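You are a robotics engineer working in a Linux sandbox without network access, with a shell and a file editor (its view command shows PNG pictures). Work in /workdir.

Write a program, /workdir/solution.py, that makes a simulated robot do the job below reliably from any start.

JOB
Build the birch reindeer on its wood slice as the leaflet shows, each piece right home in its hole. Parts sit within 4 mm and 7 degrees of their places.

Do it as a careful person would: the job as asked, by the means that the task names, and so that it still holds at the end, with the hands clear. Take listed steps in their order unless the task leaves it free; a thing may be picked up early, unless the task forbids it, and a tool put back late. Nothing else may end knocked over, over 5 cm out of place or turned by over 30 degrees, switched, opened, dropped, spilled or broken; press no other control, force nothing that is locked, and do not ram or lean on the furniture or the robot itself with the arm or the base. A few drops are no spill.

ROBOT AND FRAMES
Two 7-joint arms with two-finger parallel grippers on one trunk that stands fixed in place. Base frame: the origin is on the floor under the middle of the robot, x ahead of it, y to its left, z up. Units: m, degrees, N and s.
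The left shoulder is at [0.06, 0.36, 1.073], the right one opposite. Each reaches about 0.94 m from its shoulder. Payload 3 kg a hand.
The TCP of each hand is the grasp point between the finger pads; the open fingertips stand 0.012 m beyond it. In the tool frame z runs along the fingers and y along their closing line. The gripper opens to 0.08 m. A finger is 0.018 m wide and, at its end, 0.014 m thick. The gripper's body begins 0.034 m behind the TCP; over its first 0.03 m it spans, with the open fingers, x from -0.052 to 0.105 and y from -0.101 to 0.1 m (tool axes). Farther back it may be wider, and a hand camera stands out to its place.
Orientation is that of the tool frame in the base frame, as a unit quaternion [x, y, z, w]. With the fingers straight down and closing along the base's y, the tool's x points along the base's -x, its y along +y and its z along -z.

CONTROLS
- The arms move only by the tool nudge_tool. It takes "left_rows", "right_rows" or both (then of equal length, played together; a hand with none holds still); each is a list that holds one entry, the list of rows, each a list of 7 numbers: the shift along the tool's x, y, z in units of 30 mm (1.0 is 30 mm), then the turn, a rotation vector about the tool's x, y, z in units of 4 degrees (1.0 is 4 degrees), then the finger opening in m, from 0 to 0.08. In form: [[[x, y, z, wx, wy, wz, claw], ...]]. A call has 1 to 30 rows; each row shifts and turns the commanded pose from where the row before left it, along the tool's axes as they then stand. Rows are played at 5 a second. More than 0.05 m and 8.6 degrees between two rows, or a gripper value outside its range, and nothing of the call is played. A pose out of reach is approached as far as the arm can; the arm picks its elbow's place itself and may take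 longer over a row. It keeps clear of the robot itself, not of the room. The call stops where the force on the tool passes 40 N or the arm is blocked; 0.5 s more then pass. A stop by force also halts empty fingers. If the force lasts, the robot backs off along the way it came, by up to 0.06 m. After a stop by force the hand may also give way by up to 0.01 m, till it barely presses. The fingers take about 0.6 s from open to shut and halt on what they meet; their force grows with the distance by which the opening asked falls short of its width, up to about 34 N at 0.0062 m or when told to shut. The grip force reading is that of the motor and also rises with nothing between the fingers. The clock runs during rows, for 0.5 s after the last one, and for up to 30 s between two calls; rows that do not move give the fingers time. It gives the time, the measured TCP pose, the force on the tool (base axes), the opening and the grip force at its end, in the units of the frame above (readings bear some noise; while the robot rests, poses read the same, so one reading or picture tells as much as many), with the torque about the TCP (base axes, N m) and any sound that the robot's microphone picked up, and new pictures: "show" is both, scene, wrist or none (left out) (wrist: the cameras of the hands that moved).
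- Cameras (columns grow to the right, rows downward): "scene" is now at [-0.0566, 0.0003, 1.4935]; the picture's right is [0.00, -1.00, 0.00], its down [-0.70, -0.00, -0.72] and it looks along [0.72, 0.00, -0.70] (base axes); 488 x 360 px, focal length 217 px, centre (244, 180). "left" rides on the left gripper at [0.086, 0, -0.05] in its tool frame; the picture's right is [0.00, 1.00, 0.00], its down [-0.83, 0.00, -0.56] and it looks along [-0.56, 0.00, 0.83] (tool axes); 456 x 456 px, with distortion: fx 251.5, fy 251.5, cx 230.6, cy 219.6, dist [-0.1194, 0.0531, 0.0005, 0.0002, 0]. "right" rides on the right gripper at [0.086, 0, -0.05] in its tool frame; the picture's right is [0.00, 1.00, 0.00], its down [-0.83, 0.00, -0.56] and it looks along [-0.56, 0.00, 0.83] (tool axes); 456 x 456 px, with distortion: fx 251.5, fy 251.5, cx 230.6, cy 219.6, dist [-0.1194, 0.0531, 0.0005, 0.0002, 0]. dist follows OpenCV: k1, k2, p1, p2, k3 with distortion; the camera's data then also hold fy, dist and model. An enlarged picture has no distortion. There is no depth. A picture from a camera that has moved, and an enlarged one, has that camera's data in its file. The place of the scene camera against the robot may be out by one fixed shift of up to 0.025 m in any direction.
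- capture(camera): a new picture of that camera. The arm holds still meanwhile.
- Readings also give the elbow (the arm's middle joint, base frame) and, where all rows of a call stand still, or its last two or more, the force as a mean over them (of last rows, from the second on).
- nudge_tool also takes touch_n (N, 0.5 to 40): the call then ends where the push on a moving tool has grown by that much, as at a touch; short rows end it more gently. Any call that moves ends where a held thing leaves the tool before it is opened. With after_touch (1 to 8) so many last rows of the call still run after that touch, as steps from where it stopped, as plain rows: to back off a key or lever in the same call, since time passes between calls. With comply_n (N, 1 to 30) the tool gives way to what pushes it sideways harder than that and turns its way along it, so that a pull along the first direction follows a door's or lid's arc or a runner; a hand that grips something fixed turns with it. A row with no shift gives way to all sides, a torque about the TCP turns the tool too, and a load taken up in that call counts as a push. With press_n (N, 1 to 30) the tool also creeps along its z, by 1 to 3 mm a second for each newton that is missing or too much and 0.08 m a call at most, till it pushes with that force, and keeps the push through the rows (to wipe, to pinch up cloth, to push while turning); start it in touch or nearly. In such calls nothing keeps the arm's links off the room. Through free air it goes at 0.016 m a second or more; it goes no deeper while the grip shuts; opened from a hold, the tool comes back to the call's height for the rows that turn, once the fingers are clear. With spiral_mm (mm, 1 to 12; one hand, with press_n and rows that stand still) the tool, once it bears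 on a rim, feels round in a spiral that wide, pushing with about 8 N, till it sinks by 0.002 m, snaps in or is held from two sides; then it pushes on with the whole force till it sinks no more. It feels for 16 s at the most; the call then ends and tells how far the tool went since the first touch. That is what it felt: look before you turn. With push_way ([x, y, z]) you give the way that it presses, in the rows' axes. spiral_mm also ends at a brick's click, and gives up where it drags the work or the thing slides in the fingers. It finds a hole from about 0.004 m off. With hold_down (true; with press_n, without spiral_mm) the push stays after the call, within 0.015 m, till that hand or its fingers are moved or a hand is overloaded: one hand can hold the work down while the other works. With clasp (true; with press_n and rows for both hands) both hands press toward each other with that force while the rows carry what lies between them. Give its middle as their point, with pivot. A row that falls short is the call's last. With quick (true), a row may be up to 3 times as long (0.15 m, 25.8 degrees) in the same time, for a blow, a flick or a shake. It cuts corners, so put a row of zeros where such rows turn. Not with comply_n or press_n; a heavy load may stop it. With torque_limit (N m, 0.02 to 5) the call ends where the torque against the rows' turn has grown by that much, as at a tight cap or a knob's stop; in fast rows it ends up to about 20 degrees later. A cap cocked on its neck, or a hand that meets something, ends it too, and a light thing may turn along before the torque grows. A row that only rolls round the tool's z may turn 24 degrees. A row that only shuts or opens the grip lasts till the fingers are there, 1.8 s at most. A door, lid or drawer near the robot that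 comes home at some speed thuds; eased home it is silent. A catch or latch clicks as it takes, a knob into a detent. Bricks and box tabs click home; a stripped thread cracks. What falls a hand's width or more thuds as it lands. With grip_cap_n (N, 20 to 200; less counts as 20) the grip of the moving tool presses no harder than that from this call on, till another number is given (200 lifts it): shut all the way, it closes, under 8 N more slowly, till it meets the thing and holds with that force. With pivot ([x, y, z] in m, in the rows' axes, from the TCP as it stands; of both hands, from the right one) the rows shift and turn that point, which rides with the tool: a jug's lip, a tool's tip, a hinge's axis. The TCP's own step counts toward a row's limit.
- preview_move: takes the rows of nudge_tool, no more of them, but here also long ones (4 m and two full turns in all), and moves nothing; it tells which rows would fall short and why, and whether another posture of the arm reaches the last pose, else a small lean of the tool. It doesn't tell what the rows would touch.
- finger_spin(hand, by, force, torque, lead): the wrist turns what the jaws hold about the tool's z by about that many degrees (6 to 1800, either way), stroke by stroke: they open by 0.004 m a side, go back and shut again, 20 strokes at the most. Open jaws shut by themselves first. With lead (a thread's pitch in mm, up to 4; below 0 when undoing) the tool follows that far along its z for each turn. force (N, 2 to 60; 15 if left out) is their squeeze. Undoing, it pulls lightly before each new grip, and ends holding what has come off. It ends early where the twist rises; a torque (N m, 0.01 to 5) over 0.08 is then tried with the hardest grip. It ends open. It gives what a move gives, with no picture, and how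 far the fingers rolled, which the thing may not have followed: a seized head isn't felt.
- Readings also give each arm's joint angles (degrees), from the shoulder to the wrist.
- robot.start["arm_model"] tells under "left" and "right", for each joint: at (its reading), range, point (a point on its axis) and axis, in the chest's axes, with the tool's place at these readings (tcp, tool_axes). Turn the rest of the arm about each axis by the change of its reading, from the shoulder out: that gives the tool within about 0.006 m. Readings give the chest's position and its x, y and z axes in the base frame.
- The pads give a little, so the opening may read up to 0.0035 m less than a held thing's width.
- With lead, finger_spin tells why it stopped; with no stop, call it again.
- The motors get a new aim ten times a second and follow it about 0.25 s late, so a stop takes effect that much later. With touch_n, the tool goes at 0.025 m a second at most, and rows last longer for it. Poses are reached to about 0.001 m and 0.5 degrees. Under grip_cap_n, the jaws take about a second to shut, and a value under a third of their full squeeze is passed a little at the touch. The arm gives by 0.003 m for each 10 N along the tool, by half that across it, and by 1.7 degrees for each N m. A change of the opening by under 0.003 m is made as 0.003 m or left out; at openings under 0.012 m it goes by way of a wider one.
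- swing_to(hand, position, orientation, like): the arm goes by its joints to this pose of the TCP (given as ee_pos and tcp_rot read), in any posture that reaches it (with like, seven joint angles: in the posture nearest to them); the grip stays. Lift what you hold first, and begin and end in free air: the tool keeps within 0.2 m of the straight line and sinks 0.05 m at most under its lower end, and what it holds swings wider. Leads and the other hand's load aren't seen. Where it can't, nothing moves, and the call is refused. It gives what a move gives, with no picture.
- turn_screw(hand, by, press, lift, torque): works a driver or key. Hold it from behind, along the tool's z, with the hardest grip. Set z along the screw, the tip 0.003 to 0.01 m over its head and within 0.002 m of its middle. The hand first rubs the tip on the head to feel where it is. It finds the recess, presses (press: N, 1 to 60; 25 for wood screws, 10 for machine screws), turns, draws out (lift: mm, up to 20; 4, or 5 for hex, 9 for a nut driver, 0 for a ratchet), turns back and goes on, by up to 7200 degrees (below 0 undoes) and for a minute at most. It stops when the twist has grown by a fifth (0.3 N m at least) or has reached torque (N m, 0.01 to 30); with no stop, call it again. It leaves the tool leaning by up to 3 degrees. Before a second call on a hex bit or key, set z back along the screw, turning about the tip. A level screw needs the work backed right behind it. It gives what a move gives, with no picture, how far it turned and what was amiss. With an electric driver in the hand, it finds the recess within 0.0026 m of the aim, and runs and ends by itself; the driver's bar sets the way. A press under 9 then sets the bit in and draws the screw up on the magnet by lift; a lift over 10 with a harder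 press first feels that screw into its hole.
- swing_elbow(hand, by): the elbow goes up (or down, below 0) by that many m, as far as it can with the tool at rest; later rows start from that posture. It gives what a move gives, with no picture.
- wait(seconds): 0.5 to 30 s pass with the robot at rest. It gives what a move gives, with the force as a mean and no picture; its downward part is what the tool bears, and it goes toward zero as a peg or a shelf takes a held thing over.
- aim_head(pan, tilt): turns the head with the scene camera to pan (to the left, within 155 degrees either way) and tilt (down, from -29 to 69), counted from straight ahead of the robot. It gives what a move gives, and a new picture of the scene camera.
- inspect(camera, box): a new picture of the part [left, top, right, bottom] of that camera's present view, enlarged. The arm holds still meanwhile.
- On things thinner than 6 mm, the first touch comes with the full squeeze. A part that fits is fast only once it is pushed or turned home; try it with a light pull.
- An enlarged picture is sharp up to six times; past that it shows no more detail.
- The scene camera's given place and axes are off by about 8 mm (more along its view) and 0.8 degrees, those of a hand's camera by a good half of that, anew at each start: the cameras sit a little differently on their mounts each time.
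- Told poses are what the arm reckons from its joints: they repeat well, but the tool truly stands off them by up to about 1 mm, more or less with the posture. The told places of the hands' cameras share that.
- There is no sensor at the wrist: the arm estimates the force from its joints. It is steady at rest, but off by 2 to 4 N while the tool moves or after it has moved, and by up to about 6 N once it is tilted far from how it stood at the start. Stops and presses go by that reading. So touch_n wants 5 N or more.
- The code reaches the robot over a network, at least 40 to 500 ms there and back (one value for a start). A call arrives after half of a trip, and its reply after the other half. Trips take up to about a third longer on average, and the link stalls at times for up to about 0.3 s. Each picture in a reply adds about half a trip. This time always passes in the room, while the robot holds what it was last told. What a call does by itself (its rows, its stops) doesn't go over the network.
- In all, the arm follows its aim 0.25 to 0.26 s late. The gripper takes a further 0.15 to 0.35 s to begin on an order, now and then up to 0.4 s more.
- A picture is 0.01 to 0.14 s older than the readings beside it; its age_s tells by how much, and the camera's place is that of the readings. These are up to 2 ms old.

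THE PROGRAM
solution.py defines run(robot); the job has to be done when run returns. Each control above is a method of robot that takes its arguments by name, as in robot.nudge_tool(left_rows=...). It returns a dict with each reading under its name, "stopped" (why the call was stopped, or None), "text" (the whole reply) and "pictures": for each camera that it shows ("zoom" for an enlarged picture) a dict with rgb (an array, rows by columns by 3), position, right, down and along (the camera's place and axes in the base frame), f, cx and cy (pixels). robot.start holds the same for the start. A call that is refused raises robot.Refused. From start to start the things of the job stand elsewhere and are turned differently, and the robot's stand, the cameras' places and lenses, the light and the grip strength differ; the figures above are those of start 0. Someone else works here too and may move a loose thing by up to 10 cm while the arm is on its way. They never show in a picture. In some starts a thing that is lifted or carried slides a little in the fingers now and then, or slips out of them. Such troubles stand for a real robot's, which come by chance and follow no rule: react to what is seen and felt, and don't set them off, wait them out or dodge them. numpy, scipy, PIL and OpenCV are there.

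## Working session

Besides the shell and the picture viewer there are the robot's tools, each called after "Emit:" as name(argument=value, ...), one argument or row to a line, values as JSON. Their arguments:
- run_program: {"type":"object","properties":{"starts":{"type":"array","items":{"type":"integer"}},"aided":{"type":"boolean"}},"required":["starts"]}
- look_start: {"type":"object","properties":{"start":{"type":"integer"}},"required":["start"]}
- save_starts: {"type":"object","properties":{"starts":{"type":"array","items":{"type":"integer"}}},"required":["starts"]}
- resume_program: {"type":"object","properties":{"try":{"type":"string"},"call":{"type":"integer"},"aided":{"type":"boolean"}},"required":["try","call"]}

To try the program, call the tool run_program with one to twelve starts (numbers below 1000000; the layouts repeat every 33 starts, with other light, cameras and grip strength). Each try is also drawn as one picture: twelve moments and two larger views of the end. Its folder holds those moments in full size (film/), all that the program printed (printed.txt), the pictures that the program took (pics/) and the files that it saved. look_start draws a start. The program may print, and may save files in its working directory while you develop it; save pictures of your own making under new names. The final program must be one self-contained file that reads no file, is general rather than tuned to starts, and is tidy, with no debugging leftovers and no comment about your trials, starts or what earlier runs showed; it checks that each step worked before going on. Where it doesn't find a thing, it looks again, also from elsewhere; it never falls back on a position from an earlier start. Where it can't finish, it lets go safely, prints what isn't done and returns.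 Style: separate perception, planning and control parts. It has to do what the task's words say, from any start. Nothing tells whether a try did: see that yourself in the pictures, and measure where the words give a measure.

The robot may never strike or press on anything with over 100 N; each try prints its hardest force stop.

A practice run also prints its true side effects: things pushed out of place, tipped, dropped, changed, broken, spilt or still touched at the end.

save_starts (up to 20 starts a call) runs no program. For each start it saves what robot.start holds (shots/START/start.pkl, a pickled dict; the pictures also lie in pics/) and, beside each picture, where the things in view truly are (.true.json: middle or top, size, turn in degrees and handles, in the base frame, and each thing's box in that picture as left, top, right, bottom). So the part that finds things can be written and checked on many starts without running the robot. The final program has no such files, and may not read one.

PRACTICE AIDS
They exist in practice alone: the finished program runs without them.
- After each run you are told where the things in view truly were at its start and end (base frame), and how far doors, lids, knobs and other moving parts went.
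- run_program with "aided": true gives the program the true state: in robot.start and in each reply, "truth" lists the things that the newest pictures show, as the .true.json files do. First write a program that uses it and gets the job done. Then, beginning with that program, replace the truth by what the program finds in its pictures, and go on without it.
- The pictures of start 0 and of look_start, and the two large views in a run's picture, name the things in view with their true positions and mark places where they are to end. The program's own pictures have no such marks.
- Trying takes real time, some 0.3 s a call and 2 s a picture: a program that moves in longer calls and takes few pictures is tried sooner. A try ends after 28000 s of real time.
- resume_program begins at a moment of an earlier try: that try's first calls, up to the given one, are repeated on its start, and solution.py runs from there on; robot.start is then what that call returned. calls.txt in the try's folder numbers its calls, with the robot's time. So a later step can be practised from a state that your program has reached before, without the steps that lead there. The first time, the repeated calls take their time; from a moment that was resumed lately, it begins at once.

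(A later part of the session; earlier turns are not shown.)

```bash
cd /workdir; f() { cut -c1-200 | grep -v -E "leg SEATED|check (leg|body|tail|collar|neck)|(body|tail|collar|neck) SEATED|plan_review|home_in"; }; awk '$1>135 && $1<300' runs/028_start82/log.txt | f | grep -v -E "measure.*(slice (UNT|ARMS))|calibrate" | tail -n 22; echo ......; awk '$1>983' runs/028_start82/log.txt | f | sed -E 's/ find .*(nose[^a-z]*).*/ find \1/' | head -n 75
```

```text
 154.9 plan_rescue body right 28.5 tilt 20 grip [98.5  0.  12. ]  push [-16.82  65.89  -0.  ] 
 196.5 measure #24 body STANDING x2 sup 0.90 n282 d [-1.1 -0.4  1.5] [ 0.1 -0.1 -0.5] 
 196.5 measure #25 body STANDING x2 sup 0.75 n250 d [-1.2 -0.4  1.5] [ 0.1  0.  -0.5] 
 209.2 plan_rescue body left 20.4 tilt 19 grip [-28.    -1.66   7.83] S 
 229.5 measure #26 body STANDING x2 sup 0.94 n367 d [14.1  0.6  1.7] [-0.1 -0.1 -1.5] 
 229.5 measure #27 body STANDING x2 sup 0.66 n368 d [14.   0.6  1.7] [-0.2  0.3 -1.5] 
 229.5 plan_rescue body left 21.9 tilt 19 grip [-42.    -1.66   7.83] S 
 236.9 measure #28 body STANDING x2 sup 0.91 n361 d [-0.5  0.6  1.6] [ 0.1  0.  -0. ] 
 236.9 measure #29 body STANDING x2 sup 0.62 n361 d [-0.5  0.6  1.6] [ 0.1  0.1 -0. ] 
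 245.1 take width 50.7 
 246.8 -- S1 call 136 put_down
 253.6 measure #30 body LOAD x1 sup 0.95 n132 d [-0.2  0.1  0.1] [-0.1 -0.1  0.1] 
 258.0 glide at [-0.4 -0.5 -1.4] lag [ 0.2 -0.5  1.7] F [-0.2, 2.0, 4.1] w 50.7 
 262.1 -- S2 call 147 add leg
 262.1 plan_fetch leg left 0.2 tilt 15 grip [ 0.   0.  31.5]  (3.2s)
 274.9 measure #31 leg STANDING x2 sup 0.78 n220 d [-1.2  0.1  1.3] [ 0.  0. -0.] 
 282.1 take width 11.9 
 283.7 -- S3 call 162 put_in leg
 283.7 plan_peek [-24.82   2.99  14.  ] tilt 15 
 298.1 measure #32 slice GUIDE x1 sup 0.14 n125 d [-0.5 -0.1 -0.1] [ 0.   0.  -0.6] 
 298.1 >> Setback: the slice is not where it was.
 298.1 -- S4 call 170 take_stock
......
 983.2 measure #107 antler SEATED x2 sup 0.72 n347 d [ 0.4  0.1 -0.5] [-0.8  1.   0.4] 
 983.2 check antler proud -0.5 twist 0.4 
 983.2 >> The antler is in.
 983.2 -- S28 call 640 add nose
 983.2 plan_fetch nose left 2.4 tilt 60 grip [0. 0. 6.]  
1003.2 measure #108 nose STANDING x2 sup 0.71 n105 d [ 0.5 -0.8  0.8] [-0.   0.1 -0. ] 
1010.4 take width 18.4 
1012.3 -- S29 call 659 put_in nose
1012.3 plan_peek [ 12.98 -20.13  51.44] tilt 79 
1015.1    !! 660 ['heard: thud, thud', 'stopped in row 10 (left hand): the held thing left the tool; the commanded pose is now the measured one']
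1015.1 >> Setback: the nose is no longer in the left hand.
1015.1 -- S30 call 660 take_stock
1069.0 find slice[845 160 764]118 
1080.0 measure #109 slice GUIDE x1 sup 0.86 n263 d [ 0.6 -0.1 -0.8] [ 0.2 -0.2  0.4] 
1084.9 measure #110 slice GUIDE x1 sup 0.79 n316 d [ 0.2 -0.2 -0.3] [-0.1  0.2 -0.5] 
1084.9 measure #111 nose SEATED x2 sup 0.45 n22 d [ -1.1  -0.2 -11.1] [-0. -0.  0.] 
1084.9 measure #119 head WOBBLE x2 sup 0.84 n376 d [-0.6  0.   0.6] [ 0.2 -0.   0.1] 
1084.9 check head proud 0.7 twist -0.2 
1084.9 measure #120 antler SEATED x2 sup 0.60 n436 d [ 0.3 -0.2  0.1] [0.3 0.1 0.3] 
1084.9 check antler proud -0.3 twist 0.0 
1084.9 measure #121 antler SEATED x2 sup 0.57 n513 d [-0.1  0.1  0.1] [-0.   0.  -1.2] 
1084.9 check antler proud -0.4 twist -0.8 
1084.9 find nose[699  12 751]95! (1.9
1084.9 -- S31 call 704 add nose
1084.9 plan_rescue nose left 17.5 tilt 0 grip [ 6.38 -2.49 -5.3 ] R (2.8s)
1084.9 plan_fetch nose left 17.5 tilt 0 grip [ 6.38 -2.49 -5.3 ] R (5.6s)
1110.5 measure #122 nose STANDING x2 sup 0.35 n167 d [ 0.6 -0.3  0.9] [-0.   0.   3.8] 
1110.5 measure #123 nose FALLEN x2 sup 0.38 n165 d [ 0.3 -0.1  0.2] [-0.4 -0.1 -0.2] 
1110.5 >> Setback: the nose is not where it was.
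1110.5 -- S32 call 715 take_stock
1169.5 find slice[843 161 764]-100 
1176.8 measure #124 slice GUIDE x1 sup 0.80 n286 d [0.  1.  0.5] [ 0.1  0.1 -0.4] 
1184.2 measure #125 slice GUIDE x1 sup 0.91 n227 d [-0.7 -0.6 -0.1] [-0.3 -0.1 -0.2] 
1184.2 measure #126 nose SEATED x2 sup 0.31 n54 d [ 1.3 -0.6  6.2] [-0.  -0.1  0. ] 
1184.2 measure #134 head WOBBLE x2 sup 0.76 n401 d [0.1 0.  0.3] [ 0.2 -0.3  0. ] 
1184.2 check head proud 0.7 twist -0.2 
1184.2 measure #135 antler SEATED x2 sup 0.60 n473 d [ 0.3 -0.1  0.3] [ 0.2 -0.1  0.2] 
1184.2 check antler proud 0.0 twist 0.3 
1184.2 measure #136 antler SEATED x2 sup 0.58 n467 d [-0.4  0.2  0.1] [-0.3 -0.1  0.5] 
1184.2 check antler proud -0.3 twist -0.3 
1184.2 find nose[699  13 752]83! 
1184.2 -- S33 call 763 add nose
1184.2 plan_rescue nose right 17.6 tilt 0 grip [ 6.03 -1.04 -5.62] R (2.9s)
1184.2 plan_fetch nose right 17.6 tilt 0 grip [ 6.03 -1.04 -5.62] R (5.6s)
1210.2 measure #137 nose STANDING x2 sup 0.47 n116 d [ 0.1 -0.2  0.4] [ 0.  -0.  -2.6] 
1210.2 measure #138 nose FALLEN x2 sup 0.50 n107 d [ 0.8 -0.4 -1.1] [-1.7 -0.2 -1.4] 
1217.9    !! 779 ['stopped in row 1 (right hand): the force on the tool passed its limit at 40 N (the readings are from after the stop); the commanded pose is now the measured one']
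1221.2 >> Setback: the right hand was stopped: stopped in row 1 (right hand): the force on the tool passed its limit at 40 N (the readings are from after the stop); the commanded pose is now the measu
1221.2 -- S34 call 781 take_stock
1283.8 find slice[844 160 764]119 
1291.8 measure #139 slice GUIDE x1 sup 0.78 n332 d [-0.2 -0.8 -0.2] [-0.1  0.2 -0.3] 
1296.7 measure #140 slice GUIDE x1 sup 0.77 n269 d [-1.   0.4 -0.5] [-0.   0.2  0.3] 
1296.7 measure #141 nose SEATED x2 sup 0.46 n22 d [ -0.3  -0.7 -10.3] [ 0.  0. -0.] 
1296.7 measure #149 head WOBBLE x2 sup 0.83 n376 d [-0.1  0.  -0.4] [-0.1  0.2  0.1] 
1296.7 check head proud 0.6 twist -0.2 
1296.7 measure #150 antler SEATED x2 sup 0.61 n448 d [-0.4 -0.  -0.3] [ 0.1 -0.2  0.3] 
1296.7 check antler proud -0.3 twist 0.5 
1296.7 measure #151 antler SEATED x2 sup 0.55 n517 d [ 0.4 -0.   0.2] [-0.   0.6 -0.6] 
1296.7 check antler proud -0.2 twist -0.9 
1296.7 find nose[702  20 752]30! (1.7
1296.7 -- S35 call 829 add nose
1296.7 plan_rescue nose NONE (3.6s)
1296.7 plan_fetch nose NONE (6.6s)
1296.7 >> Setback: no way was found to bring the nose to its place.
1296.7 -- S36 call 829 take_stock
1372.1 find slice[844 160 764]119 
1380.8 measure #152 slice GUIDE x1 sup 0.81 n300 d [-0.1  0.6  0.4] [0.  0.  0.3] 
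1388.3 measure #153 slice GUIDE x1 sup 0.90 n226 d [-0.9  0.2 -0. ] [-0.  -0.1 -0.4] 
1388.3 measure #154 nose SEATED x2 sup 0.31 n54 d [ 1.2 -0.5  6.3] [-0.  -0.1  0. ] 
1388.3 measure #162 head WOBBLE x2 sup 0.74 n401 d [-0.1  0.3  0.2] [ 0.5 -0.2 -0. ] 
1388.3 check head proud 0.7 twist -0.2 
1388.3 measure #163 antler SEATED x2 sup 0.60 n468 d [0.6 0.1 0.4] [-0.2  0.6 -0.5] 
1388.3 check antler proud 0.1 twist -0.0 
1388.3 measure #164 antler SEATED x2 sup 0.58 n477 d [-0.6  0.  -0.1] [ 0.2 -0.8  0.4] 
1388.3 check antler proud -0.2 twist -0.5 
```

```bash
cd /workdir && wc -l src/* && cat src/60_job*
```

```text
    33 src/00_head.py
   199 src/10_geometry.py
   405 src/20_models.py
   225 src/30_perception.py
   227 src/35_edges.py
   606 src/40_planning.py
   105 src/50_control.py
   517 src/60_job.py
  2317 total


# ======================================================================================
# The job
# ======================================================================================

GATE = 2 * MM               # how far before its hole a part is lined up
LEAST_SUPPORT = 0.42        # below this a sighting is not believed


class Builder:
    """Carries out the leaflet's steps, checks each, and starts over from what it sees when one goes wrong."""

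    def __init__(self, robot):
        self.rig = Rig(robot)
        self.world = World(*self.rig.hands)
        self.prepared = self.approved = False

    @property
    def open_seats(self):
        return [seat for seat in SEATS if seat not in self.world.built]

    @property
    def holder(self):
        return next((hand for hand in self.world.hands if hand.load), None)

    def work(self):
        setbacks = collections.Counter()
        while not self.approved and sum(setbacks.values()) < 24 and max(setbacks.values(), default=0) < 8:
            try:
                if not self.prepared:
                    self.prepare()
                elif setbacks:
                    self.take_stock(setbacks[len(self.world.built)])
                if not (self.world.built or self.holder):
                    self.lay_out()
                while self.open_seats:
                    self.add(self.open_seats[0])
                self.approve()
            except Trouble as trouble:
                print(f"Setback: {trouble}.")
                setbacks[len(self.world.built)] += 1

    def wind_up(self):
        """Lets go safely, draws the hands back and tells how things stand."""
        for hand in self.world.hands:
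            try:
                if hand.load:
                    self.put_down(hand)
                self.park(hand)
            except Trouble as trouble:
                print(f"Not done: clearing the {hand.name} hand, as {trouble}.")
        if self.approved:
            print("The reindeer is built, and every piece was seen in its place.")
        else:
            print("Not done:", ", ".join(seat.kind.name for seat in self.open_seats) or "the final check")

    # ---------- moving about ----------

    def travel(self, hand, goal, floor=0.11):
        """Goes to a goal. The other hand makes way if it has to and is empty."""
        world, other = self.world, self.world.other(hand)
        try:
            route = plan_route(world, hand, goal, floor)
        except NoRoute:
            if other.load or is_parked(world, other):
                raise
            self.rig.follow(other, plan_route(world, other, parking(world, other), floor))
            route = plan_route(world, hand, goal, floor)
        self.rig.follow(hand, route)

    def visit(self, hand, goals, floor=0.11):
        """Goes to those of the goals in turn to which there is a free way, and yields at each."""
        for goal in goals:
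            with contextlib.suppress(NoRoute):
                self.travel(hand, goal, floor)
                yield hand

    @contextlib.contextmanager
    def trying(self, tool):
        """Notes a tool pose as one to be avoided, if what is done with it goes wrong."""
        try:
            yield
        except Trouble:
            self.world.shunned.append(tool)
            raise

    def park(self, hand, floor=0.11):
        if not hand.load:
            if not is_parked(self.world, hand):
                self.travel(hand, parking(self.world, hand), floor)
            self.rig.set_fingers(hand, FULLY_OPEN)

    def take(self, hand, tool, grip):
        """Comes in along the fingers and shuts them on a part; backs out again if that does not feel right."""
        before = tool @ shift(z=-APPROACH)
        self.rig.glide(hand, before, 8 * MM)
        try:
            self.rig.home_in(hand, tool, tool[:3, 3], tool[:3, 2], (8 * MM, 3 * MM), touch_n=12)
            self.rig.set_fingers(hand, 0.0)
            if not max(0.0 if grip.rough else grip.width - 5 * MM, 2 * MM) < hand.opening < grip.width + 2 * MM:
                raise Trouble(f"the fingers shut to {hand.opening / MM:.1f} mm, not to {grip.width / MM:.0f} mm")
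        except Trouble:
            self.rig.set_fingers(hand, grip.opening)
            self.rig.glide(hand, before, 8 * MM)
            raise

    def let_go(self, hand, opening):
        hand.load = None
        self.rig.set_fingers(hand, opening)
        if hand.opening < opening - 3 * MM:
            self.rig.play(hand, [self.rig.aim[hand]], rest=4)
        self.rig.glide(hand, self.rig.aim[hand] @ shift(z=-APPROACH), 8 * MM, rest=3)

    # ---------- finding things ----------

    def prepare(self):
        """Finds the slice, tunes both cameras on it, and finds all else."""
        world = self.world
        views = self.look_over_table()
        survey = Survey([view for _, view in views], world.table)
        found = survey.find({SLICE: 1}, [], world.foreign)
        if not found:
            raise Trouble("the wood slice is not to be seen")
        world.slice, world.clutter = found[0], survey.clutter(found)
        poses = [self.tune_camera(hand) for hand in world.hands]
        world.slice.pose = twisted(poses[0], difference(*poses) / 2)
        world.table = world.slice.position[2] - SLICE.rests[0][2, 3]
        self.find_parts([replace(view, mount=hand.mount) for hand, view in views])
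        footprints = np.concatenate([t.points[:, :2] for t in world.things() if t.kind is not ANTLER])
        world.extent = np.array([footprints.min(0), footprints.max(0)])
        self.prepared = True

    def look_over_table(self):
        views, floor = [], TALLEST + 0.02
        for hand in self.world.hands:
            self.park(self.world.other(hand), floor)
            self.rig.set_fingers(hand, FULLY_OPEN)
            for _ in self.visit(hand, survey_stations(self.world, hand), floor):
                views.append((hand, self.rig.wide_picture(hand)))
        return views

    def tune_camera(self, hand):
        """Learns how a camera sits on its hand from views of the slice, and gives the slice's pose."""
        world = self.world
        self.park(world.other(hand))
        tools = varied(plan_outlooks(world, hand, world.slice.position, (0.18, 0.24), 45 * MM, 6), 6)
        views = [self.rig.close_up(hand, world.slice.points, 15 * MM) for _ in self.visit(hand, tools)]
        pose = world.slice.pose
        for leeway in (UNTUNED_LEEWAY, ARMS_LEEWAY):
            sightings = {view: measure([EdgeFinder(view, [])], SLICE, pose, leeway) for view in views}
            sightings = {view: sighting for view, sighting in sightings.items() if sighting.support > LEAST_SUPPORT}
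            if len(sightings) < 4:
                raise Trouble(f"the {hand.name} camera shows the slice too seldom")
            mount, pose, misfit = calibrate(list(sightings), list(sightings.values()))
            views = [replace(view, mount=mount) for view in views]
        if misfit > 0.8 * MM:
            raise Trouble(f"the {hand.name} camera's views of the slice disagree by {misfit / MM:.1f} mm")
        hand.mount = mount
        return pose

    def find_parts(self, views):
        world, survey = self.world, Survey(views, self.world.table)
        wanted = {kind: kind.count - sum(t.kind is kind for t in world.reindeer) for kind in KINDS}
        world.loose = survey.find(wanted, world.reindeer, world.foreign, world.refuted)
        world.clutter = survey.clutter(world.things())
        if not len(world.foreign) and len(world.loose) == sum(wanted.values()):
            world.foreign = world.clutter

    def take_stock(self, failures):
        """After a setback: finds out anew where the reindeer is, what is on it, and where the loose parts are."""
        world = self.world
        if self.holder and failures < 3:
            self.back_away(self.holder)
            self.mend(self.find_reindeer(world.other(self.holder)), 6)
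            return
        if self.holder:
            self.park(world.other(self.holder))
            self.put_down(self.holder)
        views = [view for _, view in self.look_over_table()]
        faults = self.find_reindeer(world.hands[failures % 2], views)
        self.find_parts(views)
        self.mend(faults, 6)

    def back_away(self, hand):
        """Takes a loaded hand up and towards its shoulder, out of the other camera's way."""
        inward = unit((hand.arm.shoulder - self.world.slice.position) * (1, 1, 0))
        spot = self.world.slice.position + 0.16 * inward + 0.2 * Z
        self.travel(hand, frame(hand.tool[:3, :3], spot))

    def find_reindeer(self, hand, wide_views=()):
        world = self.world
        self.park(world.other(hand))
        self.rig.set_fingers(hand, FULLY_OPEN)
        if not wide_views:
            tools = varied(plan_outlooks(world, hand, world.slice.position, (0.4,), 80 * MM, lowest=50), 3)
            wide_views = [self.rig.wide_picture(hand) for _ in self.visit(hand, tools, 0.2)]
        for found in Survey(wide_views, world.table).find({SLICE: 1}, [], world.foreign):
            offset = (found.position - world.slice.position) * (1, 1, 0)
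            if np.linalg.norm(offset) > 8 * MM:
                world.move_together(world.reindeer, moved(world.slice.pose, offset))
        return self.review(hand)

    def review(self, hand):
        """Looks at the reindeer from two sides and brings the list of its parts up to date. Gives their faults."""
        world, views, faults = self.world, self.look_at_reindeer(hand), {}
        for seat in self.open_seats:
            seen = self.sight(seat, world.settled_in(seat), views)
            if seen.samples < 40 or seen.support < 0.55:
                break
            world.built[seat] = Thing(seat.kind, seen.pose)
            print(f"The {seat.kind.name} is in its hole after all.")
        hidden_neck = any(seat.kind is HEAD for seat in world.built)
        for seat in [seat for seat in SEATS if seat in world.built and not (seat.kind is NECK and hidden_neck)]:
            faults[seat] = self.check(seat, views) if world.bears(seat) else None
            if faults[seat] is None:
                print(f"The {seat.kind.name} is no longer in its place.")
                del world.built[seat], faults[seat]
        return faults

    def look_at_reindeer(self, hand):
        """Finds where the reindeer stands as a whole, and gives views of it that agree with that."""
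        world, views = self.world, []
        for _ in self.visit(hand, plan_review(world, hand)):
            firm = [t for t in world.reindeer if t.kind in (SLICE, LEG, BODY)]
            shown = world.reindeer + [world.place_of(seat) for seat in self.open_seats[:1]]
            view = self.rig.close_up(hand, np.concatenate([t.points for t in shown]), 20 * MM)
            finder = EdgeFinder(view, world.blockers(firm) + (self.holder.held.solids if self.holder else []))
            base = joined(firm)
            seen = (measure([finder], base.kind, base.pose, GUIDE_LEEWAY) if views
                    else measure_turned([finder], base.kind, base.pose, GUIDE_LEEWAY, base.pose))
            if seen.support > 0.35:
                if not views:
                    world.move_together(world.reindeer, seen.pose)
                views.append(replace(view, tool=world.slice.pose @ inverse(seen.pose) @ view.tool))
        if not views:
            raise Trouble("the slice and what stands on it are not to be seen where they were")
        return views

    def sight(self, seat, part, views):
        """Measures a part that is thought to be in its seat. The head may have turned on its neck."""
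        if seat.kind is HEAD:
            finders = [EdgeFinder(view, self.world.blockers(self.world.riding_on(part))) for view in views]
            return measure_turned(finders, HEAD, part.pose, WOBBLE_LEEWAY.about(part.pose), frame(None, part.tip))
        finders = [EdgeFinder(view, self.world.blockers([part])) for view in views]
        return measure(finders, seat.kind, part.pose, SEATED_LEEWAY.about(part.pose))

    def check(self, seat, views):
        """How far a part stands out of its hole and is turned in it; None if it is not there."""
        world = self.world
        part, place = world.built[seat], world.place_of(seat)
        seen = self.sight(seat, part, views)
        if seen.samples < 25:
            return 0.0, 0.0
        if seen.support < 0.3:
            return None
        world.move_together(world.riding_on(part) if seat.kind is HEAD else [part], seen.pose)
        return (part.tip - place.tip) @ place.pose[:3, 2], heading(part.pose[:3, 0] @ place.pose[:3, :3]) * (not seat.kind.spins)

    def examine(self, hand, part, tool):
        """Measures a loose part from one side and from the tool pose at which the hand then waits."""
        world, kind, sides = self.world, part.kind, plan_side_looks(self.world, hand, tool)
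        views = [self.rig.close_up(hand, part.points, 14 * MM) for _ in itertools.islice(self.visit(hand, sides), 1)]
        self.travel(hand, tool)
        views.append(self.rig.close_up(hand, part.points, 14 * MM))
        finders = [EdgeFinder(view, world.blockers([part])) for view in views]
        seen = measure_loose(finders, part, world.table)
        if seen.support < LEAST_SUPPORT:
            world.refuted.append(part)
        latest = fit(finders[-1:], kind, seen.pose, seen.pose, STILL_LEEWAY)
        if seen.support < LEAST_SUPPORT or (latest.samples > 15 and latest.support < 0.35):
            raise Trouble(f"the {kind.name} is not where it was")
        part.pose = kind.tidied(seen.pose)

    # ---------- one step of the leaflet ----------

    def lay_out(self):
        """Decides which way the reindeer faces, and moves out what it would hem in."""
        world = self.world
        world.slice.pose, hemmed_in = plan_facing(world)
        for part, _ in itertools.product(hemmed_in, range(5)):
            if part in world.loose and np.isfinite((transfer := plan_rescue(world, part)).cost):
                self.fetch(part, transfer)

    def add(self, seat):
        if self.holder and self.holder.load.kind is not seat.kind:
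            self.put_down(self.holder)
        for _ in range(6):
            if not self.holder:
                part, transfer = plan_fetch(self.world, seat)
                if not np.isfinite(transfer.cost):
                    raise Trouble(f"no way was found to bring the {seat.kind.name} to its place" if part
                                  else f"no {seat.kind.name} is to be seen")
                self.fetch(part, transfer)
        if not self.holder:
            raise Trouble(f"the {seat.kind.name} could not be taken up")
        self.put_in(self.holder, seat)
        print(f"The {seat.kind.name} is in.")

    def fetch(self, part, transfer):
        """Takes up a part. Ends with empty hands if it lies otherwise than thought, or has to be moved first."""
        world, rig = self.world, self.rig
        hand, planned = transfer.hand, part.pose
        self.park(world.other(hand))
        rig.set_fingers(hand, transfer.grip.opening)
        with self.trying(transfer.tool):
            self.examine(hand, part, transfer.tool @ shift(z=-APPROACH))
            tool = part.kind.aligned(part.pose, planned) @ inverse(planned) @ transfer.tool
            if gap(tool, transfer.tool)[0] > 6 * MM or gap(tool, transfer.tool)[1] > 6:
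                return
            if transfer.push is not None:
                self.push_along(hand, part, tool, transfer.push)
                return
            self.take(hand, tool, transfer.grip)
        world.loose.remove(part)
        hand.load, hand.origin = centred(part.at(inverse(hand.tool)), transfer.grip), part
        rig.push(hand, 30 * MM * Z, 6 * MM)
        for grip in transfer.passes:
            self.pass_on(self.holder, grip)
        if transfer.stopover is not None:
            self.put_down(hand, transfer.stopover)

    def push_along(self, hand, part, tool, offset):
        """Sets the fingers behind a part and slides it over the table."""
        try:
            self.rig.home_in(hand, tool, tool[:3, 3], tool[:3, 2], (8 * MM,), touch_n=12)
            self.rig.glide(hand, moved(self.rig.aim[hand], offset + PUSH_GAP * unit(offset)), 4 * MM, touch_n=15)
            part.pose = moved(part.pose, offset)
        finally:
            self.rig.push(hand, -PUSH_GAP * unit(offset), 4 * MM)
            self.let_go(hand, self.rig.claw[hand])

    def put_down(self, hand, pose=None):
        """Sets what a hand holds on the table, or back into its block."""
        world, rig = self.world, self.rig
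        part = Thing(hand.load.kind, plan_put_down(world, hand) if pose is None else pose)
        stand, = plan_stands(space_of(world, hand), hand, part, [hand.grip])
        if stand.tool is None:
            raise Trouble(f"the {part.kind.name} cannot be put down as it is held")
        part, drop = hand.load.at(stand.tool), (19 if part.kind in (LEG, ANTLER) and abs(part.pose[2, 2]) > 0.9 else 3) * MM
        self.travel(hand, moved(stand.tool, (drop + 20 * MM) * Z))
        with contextlib.suppress(Trouble):
            self.weigh_up(hand, [rig.close_up(hand, hand.held.points, 10 * MM)])
        rig.home_in(hand, moved(part.pose @ inverse(hand.load.pose), drop * Z), part.tip + drop * Z, -Z, (6 * MM, 3 * MM))
        with contextlib.suppress(Trouble):
            rig.glide(hand, moved(rig.aim[hand], -drop * Z), 1.3 * MM, touch_n=8)
        world.loose.append(part)
        self.let_go(hand, hand.grip.opening if hand.load else FULLY_OPEN)

    def pass_on(self, giver, grip):
        """Has the other hand take a part over by a given grip."""
        world, taker = self.world, self.world.other(giver)
        self.park(taker)
        self.travel(giver, plan_meeting(world, giver, grip))
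        self.rig.set_fingers(taker, grip.opening)
        self.travel(taker, giver.held.pose @ grip.pose @ shift(z=-APPROACH))
        self.weigh_up(giver, [self.rig.close_up(giver, giver.held.points, 10 * MM)])
        finder = EdgeFinder(self.rig.close_up(taker, giver.held.points, 10 * MM), world.blockers())
        seen = measure([finder], giver.load.kind, giver.held.pose, PASSING_LEEWAY.about(giver.tool))
        if seen.support < 0.35:
            raise Trouble(f"the {taker.name} camera does not show the {giver.load.kind.name} in the other hand")
        self.take(taker, seen.pose @ grip.pose, grip)
        taker.load, taker.origin = centred(Thing(giver.load.kind, inverse(taker.tool) @ seen.pose), grip), giver.origin
        self.let_go(giver, giver.grip.opening)
        self.park(giver)

    def weigh_up(self, hand, views):
        """Measures how a part sits in the fingers."""
        finders, kind = [EdgeFinder(view, self.world.blockers()) for view in views], hand.load.kind
        seen = measure(finders, kind, hand.held.pose, LOAD_LEEWAY.about(hand.tool))
        if seen.support < 0.6:
            swung = (hand.tool @ turn(Y, angle) @ hand.load.pose for angle in (0, 15, -15, 30, -30, 45, -45))
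            slid = max((measure(finders, kind, pose, SLID_LEEWAY.about(hand.tool)) for pose in swung), key=lambda s: s.support)
            seen = slid if slid.support > seen.support + 0.05 else seen
        if seen.support < 0.35:
            raise Trouble(f"the pictures do not show how the {kind.name} sits in the fingers")
        hand.load = Thing(kind, inverse(hand.tool) @ seen.pose)

    def line_up(self, hand, seat, witness):
        """Measures a seat and the part for it in the same pictures. Gives the error of the witness's arm."""
        world, guides = self.world, self.world.guides(seat)
        guide, mouth = joined(guides), world.place_of(seat).mouth
        points = np.concatenate([guide.points[np.linalg.norm(guide.points - mouth, axis=1) < 55 * MM], hand.held.points])
        blockers, mouth = world.blockers(guides) + hand.held.solids, apply(inverse(guide.pose), mouth)
        leeway = WOBBLE_LEEWAY.about(guide.pose) if seat.parent is HEAD else GUIDE_LEEWAY
        views, error = [self.rig.close_up(hand, points, 8 * MM)], np.zeros(3)
        seen = measure([EdgeFinder(views[0], blockers)], guide.kind, guide.pose, leeway)
        if seen.support < LEAST_SUPPORT:
            raise Trouble(f"the {guide.kind.name} is not where it was")
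        if witness:
            view = self.rig.close_up(witness, points, 8 * MM)
            also = measure([EdgeFinder(view, blockers)], guide.kind, seen.pose, replace(leeway, shifts=ARMS_LEEWAY.shifts))
            if also.support > LEAST_SUPPORT:
                error = apply(seen.pose, mouth) - apply(also.pose, mouth)
                views.append(replace(view, tool=moved(view.tool, error)))
                seen = fit([EdgeFinder(view, blockers) for view in views], guide.kind, seen.pose, seen.pose, leeway)
        world.move_together(world.riding_on(guides[0]), seen.pose)
        self.weigh_up(hand, views)
        return error

    def put_in(self, hand, seat):
        """Brings a held part before its hole, lines it up by sight, slides it home and lets go."""
        world, witness = self.world, None
        for attempt in range(6):
            place = world.place_of(seat)
            stand, = plan_stands(Space(world), hand, place, [hand.grip], True)
            if not np.isfinite(stand.cost):
                raise Trouble(f"the {seat.kind.name} cannot be put in as it is held")
            turned = frame((inverse(place.pose) @ stand.tool @ hand.load.pose)[:3, :3])
            self.park(world.other(hand))
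            with self.trying(stand.tool):
                self.travel(hand, plan_peek(world, hand, seat, moved(stand.tool, (seat.kind.entry + GATE) * place.pose[:3, 2])))
            witness = next(self.visit(world.other(hand), plan_witness(world, hand, world.guides(seat))[:12]), None)
            error = self.line_up(hand, seat, witness)
            home = world.place_of(seat).pose @ turned @ inverse(hand.load.pose)
            if gap(home, stand.tool)[0] < 7 * MM and gap(home, stand.tool)[1] < 5:
                if self.slide_in(hand, seat, home, witness):
                    break
        else:
            raise Trouble(f"the {seat.kind.name} does not go into its hole")
        world.built[seat] = part = world.settled_in(seat)
        self.let_go(hand, hand.grip.opening)
        views = [self.rig.close_up(h, part.points, 10 * MM) for h in (hand, witness) if h]
        fault = self.check(seat, views[:1] + [replace(view, tool=moved(view.tool, error)) for view in views[1:]])
        if fault is None:
            del world.built[seat]
            raise Trouble(f"the {seat.kind.name} is not in its hole")
        self.mend({seat: fault}, 6)

    def slide_in(self, hand, seat, home, witness):
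        """Slides a part into its hole in short stages; backs out and gives False if it does not enter."""
        rig, place = self.rig, self.world.place_of(seat)
        out, entry = place.pose[:3, 2], seat.kind.entry
        gate = moved(home, (entry + GATE) * out)
        over = moved(gate, max(8 * MM, (hand.tool[:3, 3] - gate[:3, 3]) @ out) * out)
        rig.play(hand, line(rig.aim[hand], over, 8 * MM, 2.0))
        rig.home_in(hand, gate, place.mouth, -out, np.array((7, 4.5, 3, 1.5) if seat.snug else (5, 2)) * MM)
        aim, depth = rig.aim[hand], -GATE
        stages = np.linspace(4.5 * MM, entry - SHORT_OF_HOME * out[2], int(entry / (6 * MM)) + 1)
        try:
            for stage in stages:
                rig.glide(hand, moved(aim, -(GATE + stage) * out), 1.3 * MM)
                depth = entry - (hand.tool[:3, 3] - home[:3, 3]) @ out
                if stage - depth > 2 * MM:
                    break
                if seat.snug and stage == stages[0] and not self.has_entered(hand, seat, witness):
                    depth = 0.0
                    break
        except Trouble:
            if not hand.load:
                raise
        if depth < 5 * MM:
            rig.glide(hand, over, 2.5 * MM)
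            return False
        rig.push(hand, max(0.0, (hand.tool[:3, 3] - rig.aim[hand][:3, 3]) @ out - 0.5 * MM) * out, 2 * MM)
        return True

    def has_entered(self, hand, seat, witness):
        """Whether pictures show the part's plug in the hole, rather than pushing the work away or giving way itself."""
        self.line_up(hand, seat, witness)
        place = self.world.place_of(seat)
        offset = (hand.held.tip - place.mouth) @ place.pose[:3, :3]
        return np.hypot(offset[0], offset[1]) < 2 * MM and offset[2] < -2.2 * MM

    def mend(self, faults, twist_allowed):
        """Corrects the first part that is not right home or not straight, and gives its seat if there is one."""
        for seat, (proud, twist) in faults.items():
            if proud > 2.5 * MM or (seat.kind is HEAD and abs(twist) > twist_allowed):
                self.correct(seat, proud, twist)
                return seat
        return None

    def correct(self, seat, proud, twist):
        """Takes hold of a part in its hole, if a free hand can reach it, to turn it straight and push it home."""
        world, part = self.world, self.world.built[seat]
        space, grips = Space(world, [part]), usable_grips(seat.kind)
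        _, hand, grip, tool = min(((stand.cost + grip.cost, hand, grip, stand.tool) for hand in world.hands if not hand.load
                                   for grip, stand in zip(grips, plan_stands(space, hand, part, grips))), key=lambda o: o[0])
        if tool is None:
            return
        self.park(world.other(hand))
        self.rig.set_fingers(hand, grip.opening)
        self.travel(hand, tool @ shift(z=-APPROACH))
        finder = EdgeFinder(self.rig.close_up(hand, part.points, 10 * MM), world.blockers([part]))
        seen = Thing(seat.kind, measure([finder], seat.kind, part.pose, ARMS_LEEWAY).pose)
        self.take(hand, seen.pose @ inverse(part.pose) @ tool, grip)
        axis = frame(seen.pose[:3, :3], seen.tip)
        change = axis @ shift(z=-max(0.0, proud - SHORT_OF_HOME)) @ turn(Z, -twist) @ inverse(axis)
        try:
            self.rig.play(hand, line(self.rig.aim[hand], change @ self.rig.aim[hand], 0.7 * MM, 0.7), rest=2)
            world.move_together(world.riding_on(part), change @ part.pose)
        finally:
            self.let_go(hand, grip.opening)

    def approve(self):
        """Looks the finished reindeer over, and mends what is not right home or not straight."""
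        world = self.world
        for attempt in range(4):
            hand = sorted(world.hands, key=lambda h: np.linalg.norm(h.arm.shoulder - world.slice.position))[attempt % 2]
            self.park(world.other(hand))
            self.rig.set_fingers(hand, FULLY_OPEN)
            faults = self.review(hand)
            if self.open_seats:
                raise Trouble("a part has come off again")
            wrong = self.mend(faults, 2)
            if not wrong:
                self.approved = True
                return
        raise Trouble(f"the {wrong.kind.name} does not stay right in its place")


def run(robot):
    builder = Builder(robot)
    try:
        builder.work()
    finally:
        builder.wind_up()
```

```bash
cd /workdir && ls runs/028_start93 && cat runs/028_start93/printed.txt | head -100; wc runs/028_start93/log.txt
```

```text
calls.pkl
calls.txt
film
film.png
log.txt
meas.pkl
pics
printed.txt
solution.py
states.pkl
[229] The leg is in.
[288] The leg is in.
[348] The leg is in.
[406] The leg is in.
[460] The body is in.
[522] The neck is in.
[585] The tail is in.
[649] The collar is in.
[707] The head is in.
[767] The antler is in.
[827] The antler is in.
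[849] Setback: the nose is not where it was.
[1017] Setback: the nose cannot be put in as it is held.
[1057] Setback: the nose cannot be put in as it is held.
[1188] Setback: the nose is not where it was.
[1296] Setback: the nose is not where it was.
[1418] Setback: a move of the right hand was refused: it found no way there; nothing moved.
[1547] Setback: the nose is not where it was.
[1702] The nose is in.
[1772] The antler is no longer in its place.
[1772] Setback: a part has come off again.
[1792] Not done: antler
real 1194s cpu 166s calls 1076 pics 212
  668  8605 44104 runs/028_start93/log.txt
```

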